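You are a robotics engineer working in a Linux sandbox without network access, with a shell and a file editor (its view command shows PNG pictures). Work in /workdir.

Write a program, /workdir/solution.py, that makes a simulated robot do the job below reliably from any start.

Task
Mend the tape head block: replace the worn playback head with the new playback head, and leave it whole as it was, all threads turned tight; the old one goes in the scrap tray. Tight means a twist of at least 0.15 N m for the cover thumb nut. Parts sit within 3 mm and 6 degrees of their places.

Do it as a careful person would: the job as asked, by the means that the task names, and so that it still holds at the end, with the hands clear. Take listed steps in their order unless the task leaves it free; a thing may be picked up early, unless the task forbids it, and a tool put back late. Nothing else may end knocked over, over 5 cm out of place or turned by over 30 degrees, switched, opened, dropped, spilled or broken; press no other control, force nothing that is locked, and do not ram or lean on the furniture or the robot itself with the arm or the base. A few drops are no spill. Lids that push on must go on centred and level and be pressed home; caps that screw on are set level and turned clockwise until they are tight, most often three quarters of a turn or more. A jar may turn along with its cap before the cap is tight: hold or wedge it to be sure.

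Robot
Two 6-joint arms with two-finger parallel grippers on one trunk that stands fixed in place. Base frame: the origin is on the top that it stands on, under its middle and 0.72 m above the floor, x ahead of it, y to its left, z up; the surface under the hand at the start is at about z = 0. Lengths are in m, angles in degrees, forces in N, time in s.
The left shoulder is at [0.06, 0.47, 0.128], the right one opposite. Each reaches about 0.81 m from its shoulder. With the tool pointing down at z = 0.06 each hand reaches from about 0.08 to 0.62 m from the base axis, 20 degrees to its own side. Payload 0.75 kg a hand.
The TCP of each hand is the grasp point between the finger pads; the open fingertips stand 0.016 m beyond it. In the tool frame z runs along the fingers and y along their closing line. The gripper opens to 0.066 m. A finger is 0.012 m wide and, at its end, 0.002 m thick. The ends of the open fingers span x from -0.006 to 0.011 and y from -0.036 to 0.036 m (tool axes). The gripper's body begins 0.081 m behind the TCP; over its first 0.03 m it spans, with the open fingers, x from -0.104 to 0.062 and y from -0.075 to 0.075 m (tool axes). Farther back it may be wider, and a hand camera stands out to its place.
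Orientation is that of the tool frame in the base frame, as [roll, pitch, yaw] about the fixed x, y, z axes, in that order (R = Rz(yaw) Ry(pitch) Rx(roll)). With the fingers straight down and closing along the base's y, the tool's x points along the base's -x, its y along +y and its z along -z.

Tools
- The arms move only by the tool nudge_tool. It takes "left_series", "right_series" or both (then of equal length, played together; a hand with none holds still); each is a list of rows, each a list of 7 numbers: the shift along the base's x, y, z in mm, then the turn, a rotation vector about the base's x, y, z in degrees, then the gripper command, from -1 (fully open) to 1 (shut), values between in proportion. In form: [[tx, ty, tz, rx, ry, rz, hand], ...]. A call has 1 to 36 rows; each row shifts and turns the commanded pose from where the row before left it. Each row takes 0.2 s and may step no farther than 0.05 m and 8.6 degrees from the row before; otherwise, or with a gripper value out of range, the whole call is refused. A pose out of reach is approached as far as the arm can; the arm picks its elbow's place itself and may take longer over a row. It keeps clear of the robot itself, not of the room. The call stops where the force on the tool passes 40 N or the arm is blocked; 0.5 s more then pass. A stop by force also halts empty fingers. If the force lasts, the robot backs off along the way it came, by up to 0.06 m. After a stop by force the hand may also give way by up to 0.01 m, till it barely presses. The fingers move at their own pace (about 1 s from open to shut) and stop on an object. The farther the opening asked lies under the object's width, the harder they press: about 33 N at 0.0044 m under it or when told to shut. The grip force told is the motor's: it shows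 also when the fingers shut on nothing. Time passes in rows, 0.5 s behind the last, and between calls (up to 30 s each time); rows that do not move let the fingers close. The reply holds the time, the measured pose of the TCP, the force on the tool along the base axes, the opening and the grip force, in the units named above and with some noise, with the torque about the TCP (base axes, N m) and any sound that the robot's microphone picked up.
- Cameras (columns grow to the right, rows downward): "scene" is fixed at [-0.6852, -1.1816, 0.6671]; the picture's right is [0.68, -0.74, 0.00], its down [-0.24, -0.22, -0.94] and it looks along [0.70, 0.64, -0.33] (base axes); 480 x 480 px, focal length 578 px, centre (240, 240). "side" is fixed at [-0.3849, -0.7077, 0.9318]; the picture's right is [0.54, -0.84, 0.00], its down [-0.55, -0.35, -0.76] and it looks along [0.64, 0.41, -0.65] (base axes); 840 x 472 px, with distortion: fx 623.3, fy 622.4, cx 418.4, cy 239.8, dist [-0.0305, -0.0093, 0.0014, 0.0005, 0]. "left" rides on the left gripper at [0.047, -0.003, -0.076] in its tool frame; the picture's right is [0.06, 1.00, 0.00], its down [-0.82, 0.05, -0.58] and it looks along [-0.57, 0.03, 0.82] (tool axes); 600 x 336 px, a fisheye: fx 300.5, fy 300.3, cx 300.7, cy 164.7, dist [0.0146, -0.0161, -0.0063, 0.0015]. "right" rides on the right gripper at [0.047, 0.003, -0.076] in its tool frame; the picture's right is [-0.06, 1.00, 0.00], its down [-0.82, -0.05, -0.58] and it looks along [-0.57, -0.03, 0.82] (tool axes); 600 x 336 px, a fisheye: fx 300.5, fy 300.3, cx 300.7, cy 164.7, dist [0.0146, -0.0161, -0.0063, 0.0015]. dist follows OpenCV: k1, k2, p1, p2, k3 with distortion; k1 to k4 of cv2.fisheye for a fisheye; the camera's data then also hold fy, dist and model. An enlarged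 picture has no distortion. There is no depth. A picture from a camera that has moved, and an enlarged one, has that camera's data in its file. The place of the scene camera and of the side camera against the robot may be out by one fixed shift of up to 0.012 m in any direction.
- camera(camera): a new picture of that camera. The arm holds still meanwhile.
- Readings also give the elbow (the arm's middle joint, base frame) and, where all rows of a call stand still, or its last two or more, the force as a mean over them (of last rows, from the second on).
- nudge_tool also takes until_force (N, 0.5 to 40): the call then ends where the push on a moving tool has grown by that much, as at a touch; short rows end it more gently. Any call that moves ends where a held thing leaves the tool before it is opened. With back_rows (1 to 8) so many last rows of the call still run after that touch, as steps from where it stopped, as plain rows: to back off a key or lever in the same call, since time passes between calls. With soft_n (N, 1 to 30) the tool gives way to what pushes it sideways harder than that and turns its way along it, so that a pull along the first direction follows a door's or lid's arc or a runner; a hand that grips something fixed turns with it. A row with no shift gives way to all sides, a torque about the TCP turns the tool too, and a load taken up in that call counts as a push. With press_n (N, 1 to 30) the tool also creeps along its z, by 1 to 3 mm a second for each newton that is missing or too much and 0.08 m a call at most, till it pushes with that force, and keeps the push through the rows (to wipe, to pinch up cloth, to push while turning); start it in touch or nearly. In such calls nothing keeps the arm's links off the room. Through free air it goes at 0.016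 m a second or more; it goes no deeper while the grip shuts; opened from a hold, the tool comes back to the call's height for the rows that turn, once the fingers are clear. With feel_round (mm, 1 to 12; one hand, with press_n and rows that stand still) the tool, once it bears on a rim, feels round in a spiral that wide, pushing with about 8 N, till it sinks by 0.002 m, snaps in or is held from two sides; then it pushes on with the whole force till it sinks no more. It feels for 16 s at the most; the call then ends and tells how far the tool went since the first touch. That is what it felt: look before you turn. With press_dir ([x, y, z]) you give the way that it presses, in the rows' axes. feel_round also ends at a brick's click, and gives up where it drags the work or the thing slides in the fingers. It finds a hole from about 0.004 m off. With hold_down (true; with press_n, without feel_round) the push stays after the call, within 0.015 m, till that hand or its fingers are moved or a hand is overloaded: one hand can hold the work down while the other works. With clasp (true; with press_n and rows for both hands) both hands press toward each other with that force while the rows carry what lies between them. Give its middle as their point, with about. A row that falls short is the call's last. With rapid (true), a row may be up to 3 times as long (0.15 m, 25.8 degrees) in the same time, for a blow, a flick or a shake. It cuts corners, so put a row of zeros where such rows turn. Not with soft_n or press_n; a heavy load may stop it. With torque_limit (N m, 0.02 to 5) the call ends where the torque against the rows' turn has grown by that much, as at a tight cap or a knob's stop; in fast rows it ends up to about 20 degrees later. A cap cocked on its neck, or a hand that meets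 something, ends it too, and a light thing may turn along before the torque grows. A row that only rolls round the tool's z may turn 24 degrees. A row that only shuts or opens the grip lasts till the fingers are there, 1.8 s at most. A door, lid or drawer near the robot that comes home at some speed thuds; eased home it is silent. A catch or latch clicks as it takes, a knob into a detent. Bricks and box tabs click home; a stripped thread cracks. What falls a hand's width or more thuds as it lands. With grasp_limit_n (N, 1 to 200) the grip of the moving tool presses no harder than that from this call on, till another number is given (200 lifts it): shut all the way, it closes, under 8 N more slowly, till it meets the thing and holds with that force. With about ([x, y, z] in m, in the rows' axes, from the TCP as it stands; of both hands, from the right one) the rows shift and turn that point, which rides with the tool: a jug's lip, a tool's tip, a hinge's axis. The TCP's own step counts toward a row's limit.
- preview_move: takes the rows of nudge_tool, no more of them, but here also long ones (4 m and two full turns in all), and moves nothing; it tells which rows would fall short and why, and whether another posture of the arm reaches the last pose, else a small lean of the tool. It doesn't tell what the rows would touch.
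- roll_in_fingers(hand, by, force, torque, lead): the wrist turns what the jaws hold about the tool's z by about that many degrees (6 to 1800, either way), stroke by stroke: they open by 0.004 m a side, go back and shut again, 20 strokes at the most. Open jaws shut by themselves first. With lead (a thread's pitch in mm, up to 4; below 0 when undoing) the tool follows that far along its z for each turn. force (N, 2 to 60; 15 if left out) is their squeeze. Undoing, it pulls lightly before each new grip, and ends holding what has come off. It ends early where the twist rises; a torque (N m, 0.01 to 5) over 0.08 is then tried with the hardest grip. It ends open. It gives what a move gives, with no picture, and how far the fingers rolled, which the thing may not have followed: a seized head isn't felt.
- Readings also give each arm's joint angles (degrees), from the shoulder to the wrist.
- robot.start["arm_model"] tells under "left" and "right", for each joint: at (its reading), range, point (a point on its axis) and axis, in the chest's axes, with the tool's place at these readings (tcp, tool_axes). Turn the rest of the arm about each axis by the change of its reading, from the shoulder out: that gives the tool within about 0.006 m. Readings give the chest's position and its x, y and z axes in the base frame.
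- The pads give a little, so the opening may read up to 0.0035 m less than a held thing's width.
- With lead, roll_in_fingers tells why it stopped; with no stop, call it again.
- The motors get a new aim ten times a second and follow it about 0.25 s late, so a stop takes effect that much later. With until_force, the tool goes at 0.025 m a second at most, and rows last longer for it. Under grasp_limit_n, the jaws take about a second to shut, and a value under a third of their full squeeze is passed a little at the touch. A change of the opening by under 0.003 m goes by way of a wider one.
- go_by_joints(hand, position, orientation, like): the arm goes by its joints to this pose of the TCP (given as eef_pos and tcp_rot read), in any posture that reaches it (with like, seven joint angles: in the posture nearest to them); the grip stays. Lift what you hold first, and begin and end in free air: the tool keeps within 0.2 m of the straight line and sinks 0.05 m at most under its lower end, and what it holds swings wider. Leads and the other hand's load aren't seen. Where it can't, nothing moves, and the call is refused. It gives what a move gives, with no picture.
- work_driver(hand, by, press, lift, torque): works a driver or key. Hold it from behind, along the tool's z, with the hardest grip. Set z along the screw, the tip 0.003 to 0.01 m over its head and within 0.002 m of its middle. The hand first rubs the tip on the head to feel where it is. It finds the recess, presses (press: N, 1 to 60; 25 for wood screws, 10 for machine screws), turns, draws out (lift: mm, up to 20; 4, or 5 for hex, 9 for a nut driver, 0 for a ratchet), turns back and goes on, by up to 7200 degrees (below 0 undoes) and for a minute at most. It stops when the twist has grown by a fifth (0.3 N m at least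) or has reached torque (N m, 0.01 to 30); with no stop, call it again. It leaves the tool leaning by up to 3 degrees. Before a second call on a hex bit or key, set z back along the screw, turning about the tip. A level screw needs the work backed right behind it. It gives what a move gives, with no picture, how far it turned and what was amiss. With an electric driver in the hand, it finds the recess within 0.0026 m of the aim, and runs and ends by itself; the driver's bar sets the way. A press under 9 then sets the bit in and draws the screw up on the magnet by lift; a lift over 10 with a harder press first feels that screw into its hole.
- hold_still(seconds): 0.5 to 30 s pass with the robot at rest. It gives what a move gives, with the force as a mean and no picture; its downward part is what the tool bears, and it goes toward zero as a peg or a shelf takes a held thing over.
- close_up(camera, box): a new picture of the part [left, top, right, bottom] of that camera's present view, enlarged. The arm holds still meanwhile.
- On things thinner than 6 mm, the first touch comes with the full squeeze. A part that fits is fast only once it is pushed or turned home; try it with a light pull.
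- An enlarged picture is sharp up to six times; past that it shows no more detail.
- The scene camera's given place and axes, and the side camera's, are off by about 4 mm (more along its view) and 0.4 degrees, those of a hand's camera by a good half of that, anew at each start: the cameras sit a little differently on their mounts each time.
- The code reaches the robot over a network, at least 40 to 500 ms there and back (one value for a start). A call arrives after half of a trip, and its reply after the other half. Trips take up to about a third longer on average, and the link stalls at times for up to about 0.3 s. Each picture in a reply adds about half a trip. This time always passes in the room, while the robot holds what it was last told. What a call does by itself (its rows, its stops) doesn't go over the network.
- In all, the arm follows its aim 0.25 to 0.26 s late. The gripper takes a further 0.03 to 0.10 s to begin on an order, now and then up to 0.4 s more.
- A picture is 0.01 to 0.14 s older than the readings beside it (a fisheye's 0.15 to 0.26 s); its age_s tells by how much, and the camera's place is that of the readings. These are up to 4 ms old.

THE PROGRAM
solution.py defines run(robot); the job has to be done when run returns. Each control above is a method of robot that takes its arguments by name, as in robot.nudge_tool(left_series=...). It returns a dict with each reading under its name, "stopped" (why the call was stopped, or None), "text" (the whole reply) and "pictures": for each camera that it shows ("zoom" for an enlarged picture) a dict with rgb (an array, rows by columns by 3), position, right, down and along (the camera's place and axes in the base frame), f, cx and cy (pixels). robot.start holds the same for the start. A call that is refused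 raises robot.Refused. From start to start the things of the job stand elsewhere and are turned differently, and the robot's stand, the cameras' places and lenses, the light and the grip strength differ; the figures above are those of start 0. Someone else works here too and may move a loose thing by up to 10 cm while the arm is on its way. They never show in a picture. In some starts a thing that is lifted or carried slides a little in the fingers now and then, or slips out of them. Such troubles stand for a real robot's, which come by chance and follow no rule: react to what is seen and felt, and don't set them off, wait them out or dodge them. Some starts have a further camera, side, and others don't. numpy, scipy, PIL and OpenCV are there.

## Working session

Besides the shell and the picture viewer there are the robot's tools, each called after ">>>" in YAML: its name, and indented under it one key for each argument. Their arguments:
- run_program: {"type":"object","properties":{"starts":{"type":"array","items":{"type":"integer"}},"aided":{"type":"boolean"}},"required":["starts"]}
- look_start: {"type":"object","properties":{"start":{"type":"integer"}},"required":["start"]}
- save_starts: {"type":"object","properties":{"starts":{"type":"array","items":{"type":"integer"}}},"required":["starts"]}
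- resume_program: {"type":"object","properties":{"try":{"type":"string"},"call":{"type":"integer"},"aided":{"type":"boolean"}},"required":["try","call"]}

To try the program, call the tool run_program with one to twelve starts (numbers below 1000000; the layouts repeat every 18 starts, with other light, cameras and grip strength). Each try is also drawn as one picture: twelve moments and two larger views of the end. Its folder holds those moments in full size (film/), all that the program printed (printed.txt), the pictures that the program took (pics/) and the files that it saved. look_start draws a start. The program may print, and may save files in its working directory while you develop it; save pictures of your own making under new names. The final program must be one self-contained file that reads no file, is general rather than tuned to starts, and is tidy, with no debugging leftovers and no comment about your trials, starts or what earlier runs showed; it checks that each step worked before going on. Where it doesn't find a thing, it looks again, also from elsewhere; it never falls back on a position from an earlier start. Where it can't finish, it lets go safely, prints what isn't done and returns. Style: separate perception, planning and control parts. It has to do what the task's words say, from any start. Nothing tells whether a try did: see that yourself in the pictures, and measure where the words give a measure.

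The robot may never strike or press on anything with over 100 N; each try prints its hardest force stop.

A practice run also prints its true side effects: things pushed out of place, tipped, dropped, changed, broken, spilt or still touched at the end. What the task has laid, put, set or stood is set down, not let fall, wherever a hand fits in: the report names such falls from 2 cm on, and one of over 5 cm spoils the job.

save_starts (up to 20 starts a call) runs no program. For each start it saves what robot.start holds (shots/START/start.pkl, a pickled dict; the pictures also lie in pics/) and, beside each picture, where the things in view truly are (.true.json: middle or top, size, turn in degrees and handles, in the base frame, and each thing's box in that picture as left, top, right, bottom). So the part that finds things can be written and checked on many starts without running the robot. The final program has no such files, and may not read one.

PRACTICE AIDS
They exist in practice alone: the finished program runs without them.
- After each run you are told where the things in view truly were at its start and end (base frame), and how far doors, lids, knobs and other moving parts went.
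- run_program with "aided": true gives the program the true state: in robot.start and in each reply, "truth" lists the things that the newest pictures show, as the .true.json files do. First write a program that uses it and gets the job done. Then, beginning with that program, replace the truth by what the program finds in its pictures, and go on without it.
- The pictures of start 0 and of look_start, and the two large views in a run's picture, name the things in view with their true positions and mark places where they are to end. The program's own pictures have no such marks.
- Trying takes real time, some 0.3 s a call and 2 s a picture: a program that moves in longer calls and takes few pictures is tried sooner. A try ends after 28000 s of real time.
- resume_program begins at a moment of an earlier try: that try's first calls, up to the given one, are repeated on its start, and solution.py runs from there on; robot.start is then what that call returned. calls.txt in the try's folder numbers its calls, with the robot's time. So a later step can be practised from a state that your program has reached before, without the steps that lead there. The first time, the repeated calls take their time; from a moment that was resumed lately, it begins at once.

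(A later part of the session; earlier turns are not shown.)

View /workdir/dev/m.png

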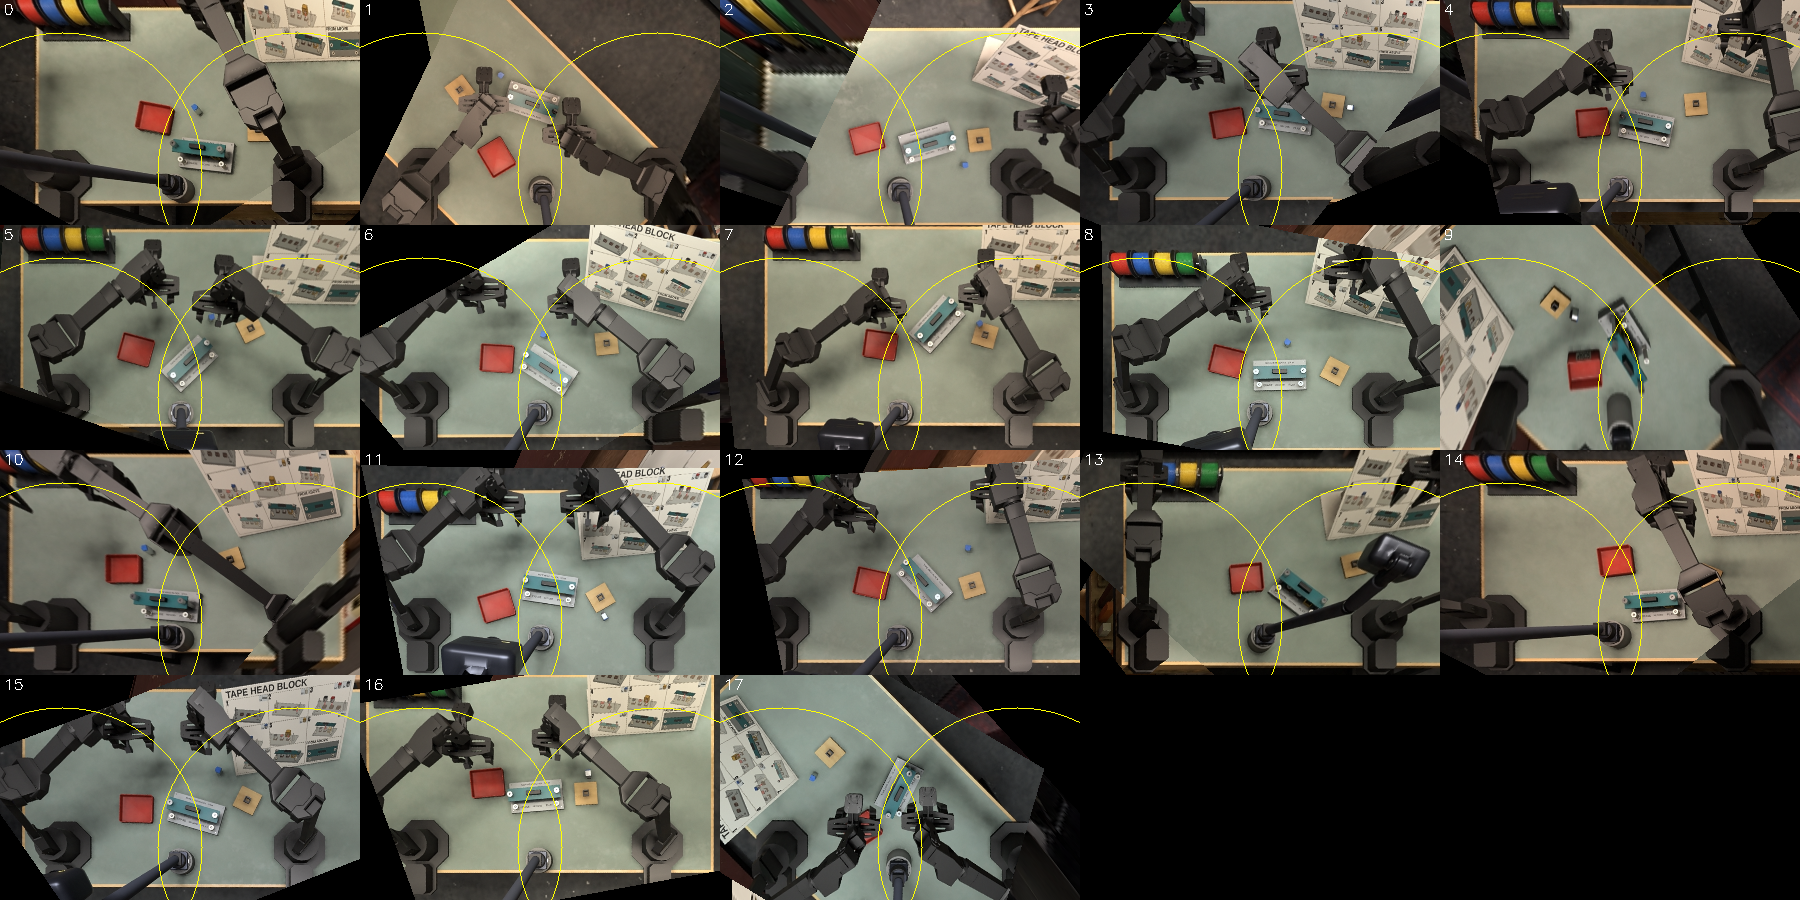

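```bash
cd /workdir; ls; wc -l dev/*.py dev/src/*.py; cat dev/parts.txt; cat dev/xbuild.sh
```

```text
dev
pics
runs
shots
solution.py
start0
   37 dev/bundle.py
   34 dev/lib.py
   14 dev/mont.py
   28 dev/t1.py
   33 dev/t2.py
   32 dev/t3.py
   23 dev/t4.py
    4 dev/t5.py
   21 dev/t6.py
   29 dev/t7.py
   13 dev/t8.py
   42 dev/xbase.py
  119 dev/src/fit.py
   77 dev/src/geom.py
   39 dev/src/kin.py
   99 dev/src/shape.py
   50 dev/src/view.py
  694 total
geom shape view fit kin
#!/bin/bash
# experiment build: library parts + xbase + stdin
cd /workdir; (for n in $(cat dev/parts.txt); do cat dev/src/$n.py; echo; echo; done; cat dev/xbase.py; cat) > solution.py
```

```bash
cd /workdir; cat dev/src/geom.py dev/src/shape.py dev/src/view.py
```

```text
import numpy as np
import cv2
from scipy.spatial.transform import Rotation

MM = 0.001
UP = np.array([0.0, 0.0, 1.0])


def unit(v):
    v = np.asarray(v, float)
    return v / np.maximum(np.linalg.norm(v, axis=-1, keepdims=True), 1e-12)


def wrap(degrees):
    return (degrees + 180.0) % 360.0 - 180.0


def rot(vector):
    """Rotation matrix of a rotation vector in degrees."""
    return Rotation.from_rotvec(np.radians(np.asarray(vector, float))).as_matrix()


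def rotvec(matrix):
    """Rotation vector in degrees of a rotation matrix."""
    return np.degrees(Rotation.from_matrix(matrix[:3, :3]).as_rotvec())


def frame(position=(0, 0, 0), axes=None):
    pose = np.eye(4)
    pose[:3, 3] = position
    if axes is not None:
        pose[:3, :3] = axes
    return pose


def flat(x, y, z=0.0, yaw=0.0):
    """A level frame."""
    return frame((x, y, z), rot((0, 0, yaw)))


def inv(pose):
    return frame(-pose[:3, :3].T @ pose[:3, 3], pose[:3, :3].T)


def apply(pose, points):
    return np.asarray(points, float) @ pose[:3, :3].T + pose[:3, 3]


def yaw_of(pose):
    return float(np.degrees(np.arctan2(pose[1, 0], pose[0, 0])))


def twist(step):
    """The frame displaced by a step (shift in m, turn in radians)."""
    return frame(step[:3], Rotation.from_rotvec(step[3:]).as_matrix())


def untwist(pose):
    return np.concatenate([pose[:3, 3], Rotation.from_matrix(pose[:3, :3]).as_rotvec()])


def skew(v):
    return np.array([[0, -v[2], v[1]], [v[2], 0, -v[0]], [-v[1], v[0], 0]])


def adjoint(pose):
    """Carries a small step from the pose's own frame into its parent frame."""
    out = np.zeros((6, 6))
    out[:3, :3] = out[3:, 3:] = pose[:3, :3]
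    out[:3, 3:] = skew(pose[:3, 3]) @ pose[:3, :3]
    return out


def spread(shift_mm, turn_deg):
    """Covariance of a step with these standard deviations."""
    sigma = np.concatenate([np.broadcast_to(shift_mm, 3) * MM, np.radians(np.broadcast_to(turn_deg, 3))])
    return np.diag(sigma ** 2)
class Shape:
    """A rigid thing as convex solids, which hide what is behind them, and points on its edges."""

    def __init__(self, spacing=2.0):
        self.spacing = spacing * MM
        self.solids = []
        self.edges = np.zeros((0, 15))  # point, tangent, two face normals, smooth, weight, tag
        self.tags = ['']

    def _edge(self, a, b, normal_a, normal_b, smooth, weight, tag):
        if weight <= 0:
            return
        if tag not in self.tags:
            self.tags.append(tag)
        length = np.linalg.norm(b - a)
        count = max(1, round(length / self.spacing))
        share = min(1.0, 1.5 * length / self.spacing)
        rest = np.concatenate([(b - a) / length, normal_a, normal_b, [smooth, weight * share, self.tags.index(tag)]])
        points = a + np.outer((np.arange(count) + 0.5) / count, b - a)
        self.edges = np.vstack([self.edges, np.hstack([points, np.tile(rest, (count, 1))])])

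    def prism(self, outline, bottom, top, weights=(1, 1, 1), tag=''):
        """Adds an upright prism (mm); weights tell how well its bottom, side and top edges show."""
        ring = np.asarray(outline, float) * MM
        along = np.roll(ring, -1, 0) - ring
        normals = unit(np.column_stack([along[:, 1], -along[:, 0], 0 * along[:, 0]]))
        low, high = (np.column_stack([ring, np.full(len(ring), z * MM)]) for z in (bottom, top))
        for i, normal in enumerate(normals):
            j = (i + 1) % len(ring)
            self._edge(low[i], low[j], normal, -UP, False, weights[0], tag + ' bottom')
            self._edge(low[i], high[i], normal, normals[i - 1], normal @ normals[i - 1] > 0.9, weights[1], tag + ' side')
            self._edge(high[i], high[j], normal, UP, False, weights[2], tag + ' top')
        planes = np.vstack([normals, UP, -UP])
        offsets = np.concatenate([np.sum(normals * low, 1), [top * MM, -bottom * MM]])
        self._solid(planes, offsets, np.vstack([low, high]))
        return self

    def _solid(self, planes, offsets, corners):
        middle = (corners.min(0) + corners.max(0)) / 2
        self.solids.append((planes, offsets, middle, np.linalg.norm(corners - middle, axis=1).max(), corners))

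    def mark(self, points, normal=UP, weight=1.0, closed=True, tag=''):
        """Adds a line (mm) drawn on a face."""
        points = np.asarray(points, float) * MM
        for i in range(len(points) - (not closed)):
            self._edge(points[i], points[(i + 1) % len(points)], normal, normal, False, weight, tag)
        return self

    def add(self, other, pose):
        """Adds another shape at a pose."""
        edges = other.edges.copy()
        edges[:, :3] = apply(pose, edges[:, :3])
        for k in (3, 6, 9):
            edges[:, k:k + 3] = edges[:, k:k + 3] @ pose[:3, :3].T
        self.tags += [tag for tag in other.tags if tag not in self.tags]
        edges[:, 14] = np.array([self.tags.index(tag) for tag in other.tags])[edges[:, 14].astype(int)]
        self.edges = np.vstack([self.edges, edges])
        for planes, offsets, _, _, corners in other.solids:
            planes = planes @ pose[:3, :3].T
            self._solid(planes, offsets + planes @ pose[:3, 3], apply(pose, corners))
        return self

    def hides(self, eye, points, margin=-0.15 * MM):
        """Which of the points the solids, grown by a margin, hide from the eye."""
        hidden = np.zeros(len(points), bool)
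        rays = points - eye
        directions = unit(rays)
        for planes, offsets, middle, radius, _ in self.solids:
            miss = np.linalg.norm(np.cross(directions, middle - eye), axis=1)
            near = np.flatnonzero((miss < radius + abs(margin)) & ~hidden)
            if len(near):
                rate = rays[near] @ planes.T
                rate[np.abs(rate) < 1e-12] = 1e-12
                crossing = (offsets + margin - planes @ eye) / rate
                enter = np.where(rate < 0, crossing, 0).max(1)
                leave = np.where(rate > 0, crossing, 1).min(1)
                hidden[near[enter < np.minimum(leave, 1)]] = True
        return hidden

    def seen_from(self, eye):
        """The edge points that the shape itself leaves in view of the eye."""
        sight = unit(eye - self.edges[:, :3])
        a, b = np.sum(self.edges[:, 6:9] * sight, 1), np.sum(self.edges[:, 9:12] * sight, 1)
        shown = np.where(self.edges[:, 12] > 0, (a > 0) != (b > 0), np.maximum(a, b) > 0.03)
        edges = self.edges[shown]
        return edges[~self.hides(eye, edges[:, :3])]


def rectangle(length, width, x=0.0, y=0.0):
    return np.array([[-1, -1], [1, -1], [1, 1], [-1, 1]]) * [length / 2, width / 2] + [x, y]


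def circle(diameter, x=0.0, y=0.0, sides=24):
    angles = np.arange(sides) * 2 * np.pi / sides
    return np.column_stack([np.cos(angles), np.sin(angles)]) * diameter / 2 * (1 + 3.3 / sides ** 2) + [x, y]


def at_height(outline, z):
    return np.column_stack([outline, np.full(len(outline), z)])
class View:
    """A picture with its camera."""

    def __init__(self, picture):
        self.rgb = np.ascontiguousarray(picture['rgb'][:, :, :3])
        self.size = np.array(self.rgb.shape[1::-1])
        axes = np.column_stack([picture['right'], picture['down'], picture['along']])
        self.pose = frame(picture['position'], Rotation.from_matrix(axes).as_matrix())
        self.focal = np.array([picture['f'], picture.get('fy', picture['f'])])
        self.centre = np.array([picture['cx'], picture['cy']]) - 0.5
        self.dist = np.asarray(picture.get('dist', np.zeros(5)), float)
        self.fisheye = picture.get('model') == 'fisheye'
        self.tone = cv2.GaussianBlur(np.sqrt(self.rgb.astype(np.float32) + 8), (0, 0), 0.7)
        self.blocked = np.zeros(self.rgb.shape[:2], bool)

    def project(self, points):
        """Pixels of points given in the camera's frame."""
        points = np.asarray(points, float)
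        k = self.dist
        if self.fisheye:
            radius = np.maximum(np.hypot(points[..., 0], points[..., 1]), 1e-9)
            angle = np.minimum(np.arctan2(radius, points[..., 2]), 1.45)
            bent = angle * (1 + k[0] * angle ** 2 + k[1] * angle ** 4 + k[2] * angle ** 6 + k[3] * angle ** 8)
            plane = points[..., :2] * (bent / radius)[..., None]
        else:
            plane = np.clip(points[..., :2] / np.maximum(points[..., 2:], 1e-4), -50, 50)
            x, y = plane[..., 0], plane[..., 1]
            r2 = np.minimum(x * x + y * y, 1.5)
            plane = plane * (1 + k[0] * r2 + k[1] * r2 ** 2)[..., None] + np.stack(
                [2 * k[2] * x * y + k[3] * (r2 + 2 * x * x), k[2] * (r2 + 2 * y * y) + 2 * k[3] * x * y], -1)
        return plane * self.focal + self.centre

    def rays(self, pixels):
        """Directions, in the camera's frame, in which the pixels look."""
        plane = ((np.asarray(pixels, float).reshape(-1, 1, 2) - self.centre) / self.focal)
        if self.fisheye:
            plane = cv2.fisheye.undistortPoints(plane, np.eye(3), self.dist)
        else:
            plane = cv2.undistortPoints(plane, np.eye(3), self.dist)
        return unit(np.column_stack([plane.reshape(-1, 2), np.ones(len(plane))]))

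    def shows(self, pixels, border=3):
        """Which pixels lie in the picture and clear of the fingers."""
        inside = np.all((pixels >= border) & (pixels <= self.size - 1 - border), -1)
        index = np.clip(np.rint(pixels), 0, self.size - 1).astype(int)
        return inside & ~self.blocked[index[..., 1], index[..., 0]]

    def sample(self, image, pixels):
        pixels = pixels.astype(np.float32)
        return cv2.remap(image, pixels[..., 0], pixels[..., 1], cv2.INTER_LINEAR, borderMode=cv2.BORDER_REPLICATE)
```

```bash
cd /workdir; cat dev/src/fit.py dev/src/kin.py; cat dev/lib.py dev/xbase.py dev/bundle.py
```

```text
class Trace:
    """The edges of a shape as a view would show them, with the shape at a pose in the camera's frame."""

    def __init__(self, view, shape, pose, screens=()):
        eye = inv(pose)[:3, 3]
        edges = shape.seen_from(eye)
        points = apply(pose, edges[:, :3])
        keep = (points[:, 2] > 0.01) & view.shows(view.project(points))
        edges, points = edges[keep], points[keep]
        for screen, screen_pose in screens:
            back = inv(screen_pose)
            keep = ~screen.hides(back[:3, 3], apply(back, points), margin=0.0)
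            edges, points = edges[keep], points[keep]
        self.view, self.edges, self.pose = view, edges, pose
        self.pixels = view.project(points)
        along = view.project(points + 1e-4 * edges[:, 3:6] @ pose[:3, :3].T) - self.pixels
        stride = np.linalg.norm(along, axis=1) * shape.spacing / 1e-4
        self.along = unit(along)
        self.across = self.along[:, ::-1] * [1, -1]
        self.weights = edges[:, 13] * np.minimum(stride / 5.0, 1.0)
        slope = np.stack([np.sum((view.project(points + 1e-5 * axis) - self.pixels) * self.across, 1) / 1e-5
                          for axis in pose[:3, :3].T], 1)
        self.slopes = np.hstack([slope, np.cross(edges[:, :3], slope)])

    def contrast(self, reach):
        """Edge strength from 0 to 1 at whole pixels across each edge point, from -reach to reach."""
        offsets = np.arange(-reach - 1, reach + 2)
        lines = self.pixels[:, None] + offsets[:, None] * self.across[:, None]
        taps = [self.view.sample(self.view.tone, lines + k * self.along[:, None]) for k in (-2, 0, 2)]
        profile = sum(taps) / 3
        across = np.linalg.norm(profile[:, 2:] - profile[:, :-2], axis=2) / 2
        along = np.linalg.norm(taps[2] - taps[0], axis=2)[:, 1:-1] / 4
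        strength = np.maximum(across - along, 0)
        return strength * self.view.shows(lines[:, 1:-1], 1)

    def match(self, tolerance):
        """For each edge point the offset to the likeliest edge in the picture, and the trust in it."""
        reach = int(np.ceil(2.5 * tolerance)) + 2
        strength = self.contrast(reach)
        left, middle, right = strength[:, :-2], strength[:, 1:-1], strength[:, 2:]
        peak = (middle > left) & (middle >= right)
        offsets = np.arange(1 - reach, reach) + np.where(
            peak, 0.5 * (left - right) / np.minimum(left + right - 2 * middle, -1e-6), 0)
        clear = middle ** 2 / (middle ** 2 + EDGE_CONTRAST ** 2)
        odds = peak * clear * np.exp(-0.5 * (offsets / tolerance) ** 2)
        best = (np.arange(len(odds)), odds.argmax(1))
        return offsets[best], odds[best] ** 2 / (odds.sum(1) + 1e-6)


EDGE_CONTRAST = 0.25


class Fit:
    """A pose, its covariance in its own frame, and how much of the shape the picture bears out."""

    def __init__(self, pose, information, covariance, support, count):
        self.pose, self.information, self.covariance = pose, information, covariance
        self.support, self.count = support, count


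def refine(view, shape, guess, prior, screens=(), tolerances=(5, 3.5, 2.5, 1.8, 1.2, 1.0, 1.0), start=None):
    """Draws the shape's edges onto those in the picture, from a guess with a prior covariance."""
    pose = guess if start is None else start
    stiffness = np.linalg.inv(prior)
    information, support, count = np.zeros((6, 6)), 0.0, 0.0
    for tolerance in tolerances:
        trace = Trace(view, shape, pose, screens)
        count = trace.weights.sum()
        if len(trace.weights) < 6:
            return Fit(pose, np.zeros((6, 6)), prior, 0.0, 0.0)
        offsets, trust = trace.match(tolerance)
        support = float(trust @ trace.weights / count)
        pull = untwist(inv(pose) @ guess)
        step = np.zeros(6)
        for _ in range(3):
            misfit = (offsets - trace.slopes @ step) / tolerance
            weights = trust * trace.weights / (1 + misfit ** 2) / (4 * tolerance ** 2)
            information = trace.slopes.T @ (trace.slopes * weights[:, None])
            step = np.linalg.solve(information + stiffness, trace.slopes.T @ (weights * offsets) + stiffness @ pull)
        pose = pose @ twist(step)
    return Fit(pose, information, np.linalg.inv(information + stiffness), support, count)


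def search(view, shape, guess, prior, screens=(), tries=3, seed=0):
    """Like refine, but first looks through the whole spread of the prior for the best starts."""
    trace = Trace(view, shape, guess, screens)
    if len(trace.weights) < 6:
        return Fit(guess, np.zeros((6, 6)), prior, 0.0, 0.0)
    root = np.linalg.cholesky(prior)
    slopes = trace.slopes @ root
    wander = np.sqrt(np.average(np.sum(slopes ** 2, 1), weights=trace.weights))
    if wander < 2.0:
        return refine(view, shape, guess, prior, screens, (3, 2, 1.4, 1.0, 1.0))
    reach = int(min(3.5 * wander, 120)) + 4
    strength = trace.contrast(reach)
    clear = strength ** 2 / (strength ** 2 + EDGE_CONTRAST ** 2)
    clear = np.maximum(clear - cv2.blur(clear, (21, 1)), 0).astype(np.float32)
    chosen = np.arange(0, len(clear), max(1, len(clear) // 350))
    clear, slopes, weights = clear[chosen], slopes[chosen], trace.weights[chosen] / trace.weights[chosen].sum()
    rng = np.random.default_rng(seed)
    pool, blur = rng.normal(size=(4000, 6)) * 1.2, max(wander / 4, 1.5)
    gram = slopes.T @ (slopes * weights[:, None])
    while True:
        field = cv2.GaussianBlur(clear, (0, 0), sigmaX=blur, sigmaY=1e-3) * blur
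        index = np.clip(np.rint(pool @ slopes.T).astype(int) + reach, 0, 2 * reach)
        scores = field[np.arange(len(field)), index] @ weights - 0.002 * np.sum(pool ** 2, 1)
        best = []
        for k in np.argsort(-scores)[:600]:
            if all((pool[k] - other) @ gram @ (pool[k] - other) > max(blur, 2.5) ** 2 for other in best):
                best.append(pool[k])
                if len(best) == 12:
                    break
        if blur <= 1.5:
            break
        jitter = np.linalg.cholesky(np.linalg.inv(gram * 3 / blur ** 2 + np.eye(6)))
        pool = np.vstack([best] + [centre + rng.normal(size=(200, 6)) @ jitter.T for centre in best])
        blur = max(blur / 1.6, 1.5)
    fits = [refine(view, shape, guess, prior, screens, start=guess @ twist(root @ draw)) for draw in best[:tries]]
    return max(fits, key=lambda fit: fit.support)
class Chain:
    """The kinematics of one arm, from the robot's own description of it."""
    JOINTS = [0, 1, 3, 4, 5, 6]

    def __init__(self, model, chest):
        self.rest, self.limits, points, axes = (np.array(model[key], float)[self.JOINTS]
                                                for key in ('at', 'range', 'point', 'axis'))
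        self.points, self.axes = points + chest, unit(axes)
        tool_axes = Rotation.from_matrix(np.array(model['tool_axes']).T).as_matrix()
        self.tool = frame(np.array(model['tcp']) + chest, tool_axes)
        self.shoulder = self.points[1]

    def forward(self, angles):
        """The tool's pose, and a point on each joint's axis and its direction."""
        carried, points, axes = np.eye(4), [], []
        for point, axis, turn in zip(self.points, self.axes, angles - self.rest):
            points.append(apply(carried, point))
            axes.append(carried[:3, :3] @ axis)
            spin = rot(axis * turn)
            carried = carried @ frame(point - spin @ point, spin)
        return carried @ self.tool, np.array(points), np.array(axes)

    def jacobian(self, angles):
        """The tool's step, in its own frame, for a radian of each joint."""
        tool, points, axes = self.forward(angles)
        axes_of_tool = tool[:3, :3]
        return np.hstack([np.cross(axes, tool[:3, 3] - points) @ axes_of_tool, axes @ axes_of_tool]).T

    def solve(self, pose, near):
        """Joint angles for a pose, starting from angles near them; None if they do not settle."""
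        angles = np.array(near, float)
        for _ in range(25):
            error = untwist(inv(self.forward(angles)[0]) @ pose)
            if np.abs(error).max() < 2e-6:
                return angles
            jacobian = self.jacobian(angles)
            step = np.degrees(np.linalg.solve(jacobian.T @ jacobian + 1e-6 * np.eye(6), jacobian.T @ error))
            angles += step * min(1.0, 25 / np.abs(step).max())
        return None
import json, glob, pickle, os, sys, time
from PIL import Image
_here=os.path.dirname(os.path.abspath(__file__))
for _n in open(_here+'/parts.txt').read().split():
    exec(compile(open(f'{_here}/src/{_n}.py').read(), f'{_here}/src/{_n}.py','exec'))
np.set_printoptions(precision=2, suppress=True, linewidth=200)
def loadpic(f):
    d=json.load(open(f[:-4]+'.json')); d['rgb']=np.array(Image.open(f).convert('RGB')); return d
def draw(view, items, scale=1.5, img=None):
    im=cv2.resize(view.rgb if img is None else img,None,fx=scale,fy=scale,interpolation=cv2.INTER_CUBIC)
    for it in items:
        shape,pose,col=it[:3]
        t=Trace(view,shape,pose,it[3] if len(it)>3 else ())
        for p in t.pixels:
            q=((p+0.5)*scale-0.5)*16
            cv2.circle(im,(int(q[0]),int(q[1])),10,col,-1,cv2.LINE_AA,4)
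    return im
def tile(ims,out,cols=3):
    H=max(i.shape[0] for i in ims);W=max(i.shape[1] for i in ims)
    rows=(len(ims)+cols-1)//cols; M=np.zeros((H*rows,W*cols,3),np.uint8)
    for k,i in enumerate(ims): M[(k//cols)*H:(k//cols)*H+i.shape[0],(k%cols)*W:(k%cols)*W+i.shape[1]]=i
    Image.fromarray(M).save(out)
def loadrun(d):
    """list of (name, args, reply) with pictures' rgb put back"""
    log=pickle.load(open(d+'/log.pkl','rb'))
    files=sorted(f for f in glob.glob(d+'/pics/*.png') if not os.path.basename(f).startswith('000'))
    files.sort(key=lambda f:int(os.path.basename(f).split('_')[0]))
    k=0
    for name,args,r in log:
        for c,p in r.get('pictures',{}).items():
            p['file']=files[k]; k+=1
    return log
def getpic(r):
    p=list(r['pictures'].values())[0]; p=dict(p); p['rgb']=np.array(Image.open(p['file']).convert('RGB')); return p
import numpy as np, json, pickle, os
from scipy.spatial.transform import Rotation as Rot
LOG=[]
def Rrpy(r): return Rot.from_euler('xyz', r, degrees=True).as_matrix()
def down(yaw, pitch=0):
    # camera looks along heading yaw
    return Rot.from_euler('z', yaw, degrees=True).as_matrix() @ Rot.from_euler('y', -pitch, degrees=True).as_matrix() @ np.diag([-1.,1,-1])
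class X:
    def __init__(s, robot):
        s.r=robot; s.last=robot.start; s.cmd={}; s.g={'left':-1,'right':-1}; s.n=0
        for h in ('left','right'): s.cmd[h]=s.pose(h)
    def pose(s,h): return np.array(s.last[h+'_eef_pos']), Rrpy(s.last[h+'_tcp_rot'])
    def call(s,name,**k):
        r=getattr(s.r,name)(**k); s.n+=1
        if 'time' in r: s.last=r
        LOG.append((name,k,{a:(b if a!='pictures' else {c:{e:f for e,f in d.items() if e!='rgb'} for c,d in b.items()}) for a,b in r.items()}))
        return r
    def save(s): pickle.dump(LOG,open('log.pkl','wb'))
    def show(s,h,tag=''):
        l=s.last; p,R=s.pose(h); cp,cR=s.cmd[h]
        print(f"#{s.n} {tag} t={l['time']} p={np.round(p*1000,1)} e={np.round((p-cp)*1000,1)} er={np.round(Rot.from_matrix(R@cR.T).as_rotvec(degrees=True),1)} F={l[h+'_contact_force']} T={l[h+'_wrist_torque']} gap={l[h+'_finger_gap']} gf={l[h+'_grasp_force']} q={l[h+'_joint angles']} stop={l['stopped']}")
    def move(s,h,p,R=None,g=None,step=0.03,rstep=8,still=0,**k):
        cp,cR=s.cmd[h]
        if R is None: R=cR
        if g is not None: s.g[h]=g
        p=np.array(p,float)
        rv=Rot.from_matrix(R@cR.T).as_rotvec(degrees=True); d=p-cp
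        n=int(max(1,np.ceil(np.linalg.norm(d)/step),np.ceil(np.linalg.norm(rv)/rstep)))
        rows=[list(d*1000/n)+list(rv/n)+[s.g[h]]]*n+[[0]*6+[s.g[h]]]*still
        while rows:
            r=s.call('nudge_tool',**{h+'_series':rows[:36]},**k); rows=rows[36:]
        s.cmd[h]=(p,R)
        return r
    def truth(s,name):
        return [t for t in s.last['truth'] if t['name']==name]
    def park(s,h):
        sg=1 if h=='left' else -1
        p=s.cmd[h][0].copy(); p[2]=max(p[2],0.27); s.move(h,p)
        s.move(h,[0.26,0.45*sg,0.30],down(0),step=0.04)
def proj(pic,P):
    d=np.array(P)-pic['position']; z=d@pic['along']
    return np.array([pic['cx']+pic['f']*(d@pic['right'])/z, pic['cy']+pic['f']*(d@pic['down'])/z])
from lib import *
from scipy.spatial import cKDTree
def darkmask(v):
    v.blocked=cv2.dilate((cv2.morphologyEx((v.rgb.max(2)<35).astype(np.uint8),cv2.MORPH_OPEN,np.ones((25,25)))),np.ones((9,9)))>0
def bundle(build,P,free,obs,tols=(3,2,1.5,1.2,1,1),sig=2.0):
    """obs: list of [view, pose, screens, (build kwargs)]"""
    P=dict(P); P0=dict(P)
    for tol in tols:
        cache={}
        H=np.eye(len(free))/sig**2; b=np.array([(P0[k]-P[k])/sig**2 for k in free]); sup=[]; stats={}
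        for o in obs:
            key=o[3] if len(o)>3 else ()
            if key not in cache:
                S=build(P,*key); D=[]
                for k in free:
                    for e in (0.003,-0.003):
                        Q=dict(P); Q[k]+=e; E=build(Q,*key).edges
                        if E.shape==S.edges.shape: break
                    D.append((E[:,:3]-S.edges[:,:3])/e if E.shape==S.edges.shape else 0*S.edges[:,:3])
                cache[key]=(S,np.array(D),cKDTree(S.edges[:,:6]))
            S,D,tree=cache[key]
            f=refine(o[0],S,o[1],spread(10,5),o[2],(tol,tol)); o[1]=f.pose; sup.append(f.support)
            t=Trace(o[0],S,o[1],o[2]); off,tr=t.match(tol)
            idx=tree.query(t.edges[:,:6])[1]
            Jp=np.einsum('knj,nj->nk',D[:,idx],t.slopes[:,:3])
            w=tr*t.weights/(1+(off/tol)**2)/(4*tol**2)
            A=t.slopes.T@(t.slopes*w[:,None])+np.linalg.inv(spread(10,5)); Bm=t.slopes.T@(Jp*w[:,None])
            H+=Jp.T@(Jp*w[:,None])-Bm.T@np.linalg.solve(A,Bm)
            b+=Jp.T@(w*off)-Bm.T@np.linalg.solve(A,t.slopes.T@(w*off))
            for k in np.unique(t.edges[:,14]):
                m=t.edges[:,14]==k; stats.setdefault(S.tags[int(k)],[]).append(np.column_stack([tr[m],off[m]]))
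        d=np.linalg.solve(H,b)
        for k,e in zip(free,d): P[k]+=e
    sd=np.sqrt(np.diag(np.linalg.inv(H)))
    print('support',np.round(np.mean(sup),3), ' '.join(f'{k}={P[k]:.2f}({s:.2f})' for k,s in zip(free,sd)))
    print('; '.join(f"{k}: n={len(np.vstack(v))} tr={np.vstack(v)[:,0].mean():.2f} rms={np.sqrt(np.average(np.vstack(v)[:,1]**2,weights=np.vstack(v)[:,0]+1e-9)):.2f}" for k,v in stats.items()))
    return P
```

```bash
cd /workdir; cat dev/t2.py dev/t4.py dev/t3.py; cat dev/t8.py; cat solution.py | tail -40
```

```text
from bundle import *
P=dict(pl=210,pw=120,pb=3,pt=16.5,sd=6,sx=97,sy=52,sz=17.5,gd=19,gx=80,gy=-41,gz=43,gh=7,nd=22,nx=88,nz=77,nb=64,nh=7,cl=200,cw=48,cb=58,ct=62,hl=50,hw=16,ht=75.5,sh=31,shx=48,shb=17,pd=14)
def block(P):
    g=type('P',(),P)
    s=Shape(2.5)
    s.prism(rectangle(g.pl,g.pw),g.pb,g.pt,(0.5,0.5,1),'plate')
    for sx in (-1,1):
        for sy in (-1,1): s.mark(at_height(circle(g.sd,sx*g.sx,sy*g.sy,12),g.sz),tag='screw')
        s.prism(circle(g.gd,sx*g.gx,g.gy),g.gz-2,g.gz,(0,0,1),'guide')
        s.mark(at_height(circle(g.gh,sx*g.gx,g.gy,12),g.gz),tag='guidehole')
        s.prism(circle(16,sx*g.gx,g.gy),21,41,(0,0,0),'guideb')
        s.prism(circle(g.nd,sx*g.nx,0),g.nb,g.nz,(0.5,0.5,0.5),'nut')
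        s.mark(at_height(circle(g.nh,sx*g.nx,0,12),g.nz),tag='nuthole')
        s.prism(circle(g.pd,sx*g.nx,0),17,58,(0,0.5,0),'post')
    s.prism(rectangle(g.cl,g.cw),g.cb,g.ct,(1,1,1),'cover')
    s.prism(rectangle(g.hl,g.hw),g.ct,g.ht,(0.5,0.5,0.5),'handle')
    s.prism(rectangle(g.sh,g.sh,g.shx,0),g.shb,56,(0.5,0.5,0.5),'shield')
    return s
B=block(P); obs=[]; meta=[]
for d,T in (('005_start8',flat(0.152,-0.078,0,-89)),('005_start4',flat(0.248,-0.1,0,-102))):
  for name,a,r in loadrun('../runs/'+d):
    if name=='close_up':
        v=View(getpic(r))
        g=inv(v.pose)@T
        if a['camera']=='right':
            darkmask(v)
            A=adjoint(inv(g)@frame((0,0,0.09))); prior=A@spread(7,3)@A.T
        else: prior=spread(6,1)
        f=search(v,B,g,prior); obs.append([v,f.pose,()]); meta.append((d,T,a,r))
P=bundle(block,P,[k for k in P if k not in('cl','ct')],obs,tols=(3,3,2,2,1.5,1.2,1,1))
pickle.dump([(m,o[1],o[0].pose) for m,o in zip(meta,obs)],open('errdata.pkl','wb'))
B=block(P)
tile([draw(obs[k][0],[(B,obs[k][1],(255,255,0))],1.5 if k%18>1 else 1.2) for k in (0,1,5,15)],'m.png',2)
from lib import *
def tool(r,h): return frame(r[h+'_eef_pos'],Rotation.from_euler('xyz',r[h+'_tcp_rot'],degrees=True).as_matrix())
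def series(run,s,h='right'):
    st=pickle.load(open(f'../shots/{s}/start.pkl','rb'))
    ch=Chain(st['arm_model'][h],np.array(st['chest position']))
    cmd=tool(st,h); out=[]
    for n,a,r in loadrun('../runs/'+run):
        if n=='nudge_tool' and h+'_series' in a:
            for row in a[h+'_series']:
                cmd=frame(cmd[:3,3]+np.array(row[:3])*MM, rot(row[3:6])@cmd[:3,:3])
            if r['stopped']: cmd=tool(r,h)
            q0=np.array(r[h+'_joint angles'])[Chain.JOINTS]
            T=tool(r,h); q=ch.solve(T,q0); qc=ch.solve(cmd,q0)
            tau=ch.jacobian(q).T@np.concatenate([T[:3,:3].T@r[h+'_contact_force'],T[:3,:3].T@r[h+'_wrist_torque']])
            out.append((q,qc,tau))
    return out
if __name__=='__main__':
  for run,s in (('005_start8',8),('005_start4',4)):
    o=series(run,s); p=o[0][0]
    for q,qc,tau in o:
        print('dq',np.round(q-p).astype(int),'\tlag',qc-q,'\ttau',tau); p=q
  o=series('003_start4',4)
  for q,qc,tau in o[:52:1]: print(q-o[0][0],qc-o[0][0],tau)
from lib import *
data=pickle.load(open('errdata.pkl','rb'))
for run,s in (('005_start8',8),('005_start4',4)):
    st=pickle.load(open(f'../shots/{s}/start.pkl','rb'))
    ch=Chain(st['arm_model']['right'],np.array(st['chest position']))
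    log=loadrun('../runs/'+run)
    reads=[]; last=None
    for n,a,r in log:
        if 'time' in r: last=r
        if n=='close_up' and a['camera']=='right': reads.append(last)
    D=[d for d in data if d[0][0]==run and d[0][2]['camera']=='right']
    rows=[];ys=[];Q=[];FR=[]
    for (m,pose,vp),r in zip(D,reads):
        q=np.array(r['right_joint angles'])[Chain.JOINTS]
        Tr=frame(r['right_eef_pos'],Rotation.from_euler('xyz',r['right_tcp_rot'],degrees=True).as_matrix())
        fk=ch.forward(q)[0]
        M=inv(Tr)@vp
        Tt=m[1]@inv(pose)@inv(M)
        e=untwist(inv(Tr)@Tt); J=ch.jacobian(q)
        dq=np.degrees(np.linalg.solve(J,e))
        print(q, 'fk',untwist(inv(Tr)@fk)[:3]*1000,'M',M[:3,3]*1000,'dp',(Tt[:3,3]-Tr[:3,3])*1000,'dq',dq)
        tool,pts,axs=ch.forward(q)
        lever=[np.cross(tool[:3,3]-0.09*tool[:3,2]-pts[k],-UP)@axs[k] for k in range(6)]
        A=np.hstack([J,np.eye(6),adjoint(inv(Tr)@m[1])[:,[0,1,5]],J[:,[1,2]]*np.array(lever)[[1,2]]])
        rows.append(A); ys.append(e); Q.append(J)
    W=np.array([1000/.3]*3+[57.3/.1]*3)
    pr=np.concatenate([np.radians([2]*6),[.002]*3,np.radians([.3]*3),[.0004,.0004,.005],[0.1,0.1]])
    A=np.vstack([a*W[:,None] for a in rows]); y=np.concatenate([e*W for e in ys])
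    x=np.linalg.solve(A.T@A+np.diag(1/pr**2),A.T@y)
    print(np.degrees(x[:6]),x[6:9]*1000,np.degrees(x[9:12]),x[12:14]*1000,np.degrees(x[14:]))
    for a,e,J in zip(rows,ys,Q):
        res=e-a@x; print(res*[1e3,1e3,1e3,57.3,57.3,57.3], np.degrees(np.linalg.solve(J,res)))
from lib import *
ims=[]
xs=np.arange(0.75,-0.15,-0.004); ys=np.arange(0.72,-0.72,-0.004)
G=np.stack(np.meshgrid(xs,ys,indexing='ij'),-1); G=np.concatenate([G,0*G[...,:1]],-1)
for s in range(18):
    st=pickle.load(open(f'../shots/{s}/start.pkl','rb'))
    v=View(st['pictures']['side']); px=v.project(apply(inv(v.pose),G)); im=v.sample(v.rgb,px); ok=v.shows(px,0)
    v2=View(st['pictures']['scene']); px=v2.project(apply(inv(v2.pose),G)); im2=v2.sample(v2.rgb,px)*v2.shows(px,0)[...,None]
    im=np.where(ok[...,None],im,im2).astype(np.uint8).copy()
    for y in (0.47,-0.47): cv2.circle(im,(int((0.72-y)/0.004),int((0.75-0.06)/0.004)),int(0.56/0.004),(255,255,0),1)
    cv2.putText(im,str(s),(3,14),0,0.5,(255,255,255),1)
    ims.append(im)
tile(ims,'m.png',5)
    def move(s,h,p,R=None,g=None,step=0.03,rstep=8,still=0,**k):
        cp,cR=s.cmd[h]
        if R is None: R=cR
        if g is not None: s.g[h]=g
        p=np.array(p,float)
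        rv=Rot.from_matrix(R@cR.T).as_rotvec(degrees=True); d=p-cp
        n=int(max(1,np.ceil(np.linalg.norm(d)/step),np.ceil(np.linalg.norm(rv)/rstep)))
        rows=[list(d*1000/n)+list(rv/n)+[s.g[h]]]*n+[[0]*6+[s.g[h]]]*still
        while rows:
            r=s.call('nudge_tool',**{h+'_series':rows[:36]},**k); rows=rows[36:]
        s.cmd[h]=(p,R)
        return r
    def truth(s,name):
        return [t for t in s.last['truth'] if t['name']==name]
    def park(s,h):
        sg=1 if h=='left' else -1
        p=s.cmd[h][0].copy(); p[2]=max(p[2],0.27); s.move(h,p)
        s.move(h,[0.26,0.45*sg,0.30],down(0),step=0.04)
def proj(pic,P):
    d=np.array(P)-pic['position']; z=d@pic['along']
    return np.array([pic['cx']+pic['f']*(d@pic['right'])/z, pic['cy']+pic['f']*(d@pic['down'])/z])
def run(robot):
    x=X(robot); h='right'
    pl=x.truth('head block plate')[0]; pc=np.array(pl['centre']); yaw=pl['yaw']
    x.park('left'); x.park('right')
    ch=Chain(robot.start['arm_model'][h],np.array(robot.start['chest position']))
    x.move(h,[pc[0]-0.05,pc[1],0.2],down(yaw+90))
    x.move(h,[pc[0]-0.05,pc[1],0.13],still=3)
    q0=ch.solve(frame(*x.cmd[h]),np.array(x.last[h+'_joint angles'])[Chain.JOINTS])
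    sg=np.array([1,1,-1,1,1,1.])
    seq=list(np.arange(0,2.6,0.25))+[2.5]*4+list(np.arange(2.25,-2.6,-0.25))+[-2.5]*4+list(np.arange(-2.25,0.1,0.25))
    for i,a in enumerate(seq):
        T=ch.forward(q0+a*sg)[0]
        x.move(h,T[:3,3],T[:3,:3])
        if i%3==0: x.call('close_up',camera=h,box=[132,0,468,300])
    # gripper pictures against the table
    x.move(h,[0.3,-0.42,0.2],down(120)); x.move(h,[0.3,-0.42,0.10],down(120))
    for g in (-1,-0.5,0,0.3,0.6,1):
        x.move(h,x.cmd[h][0],g=g,still=2); x.call('camera',camera=h); x.call('close_up',camera=h,box=[132,0,468,336])
    x.save()
```

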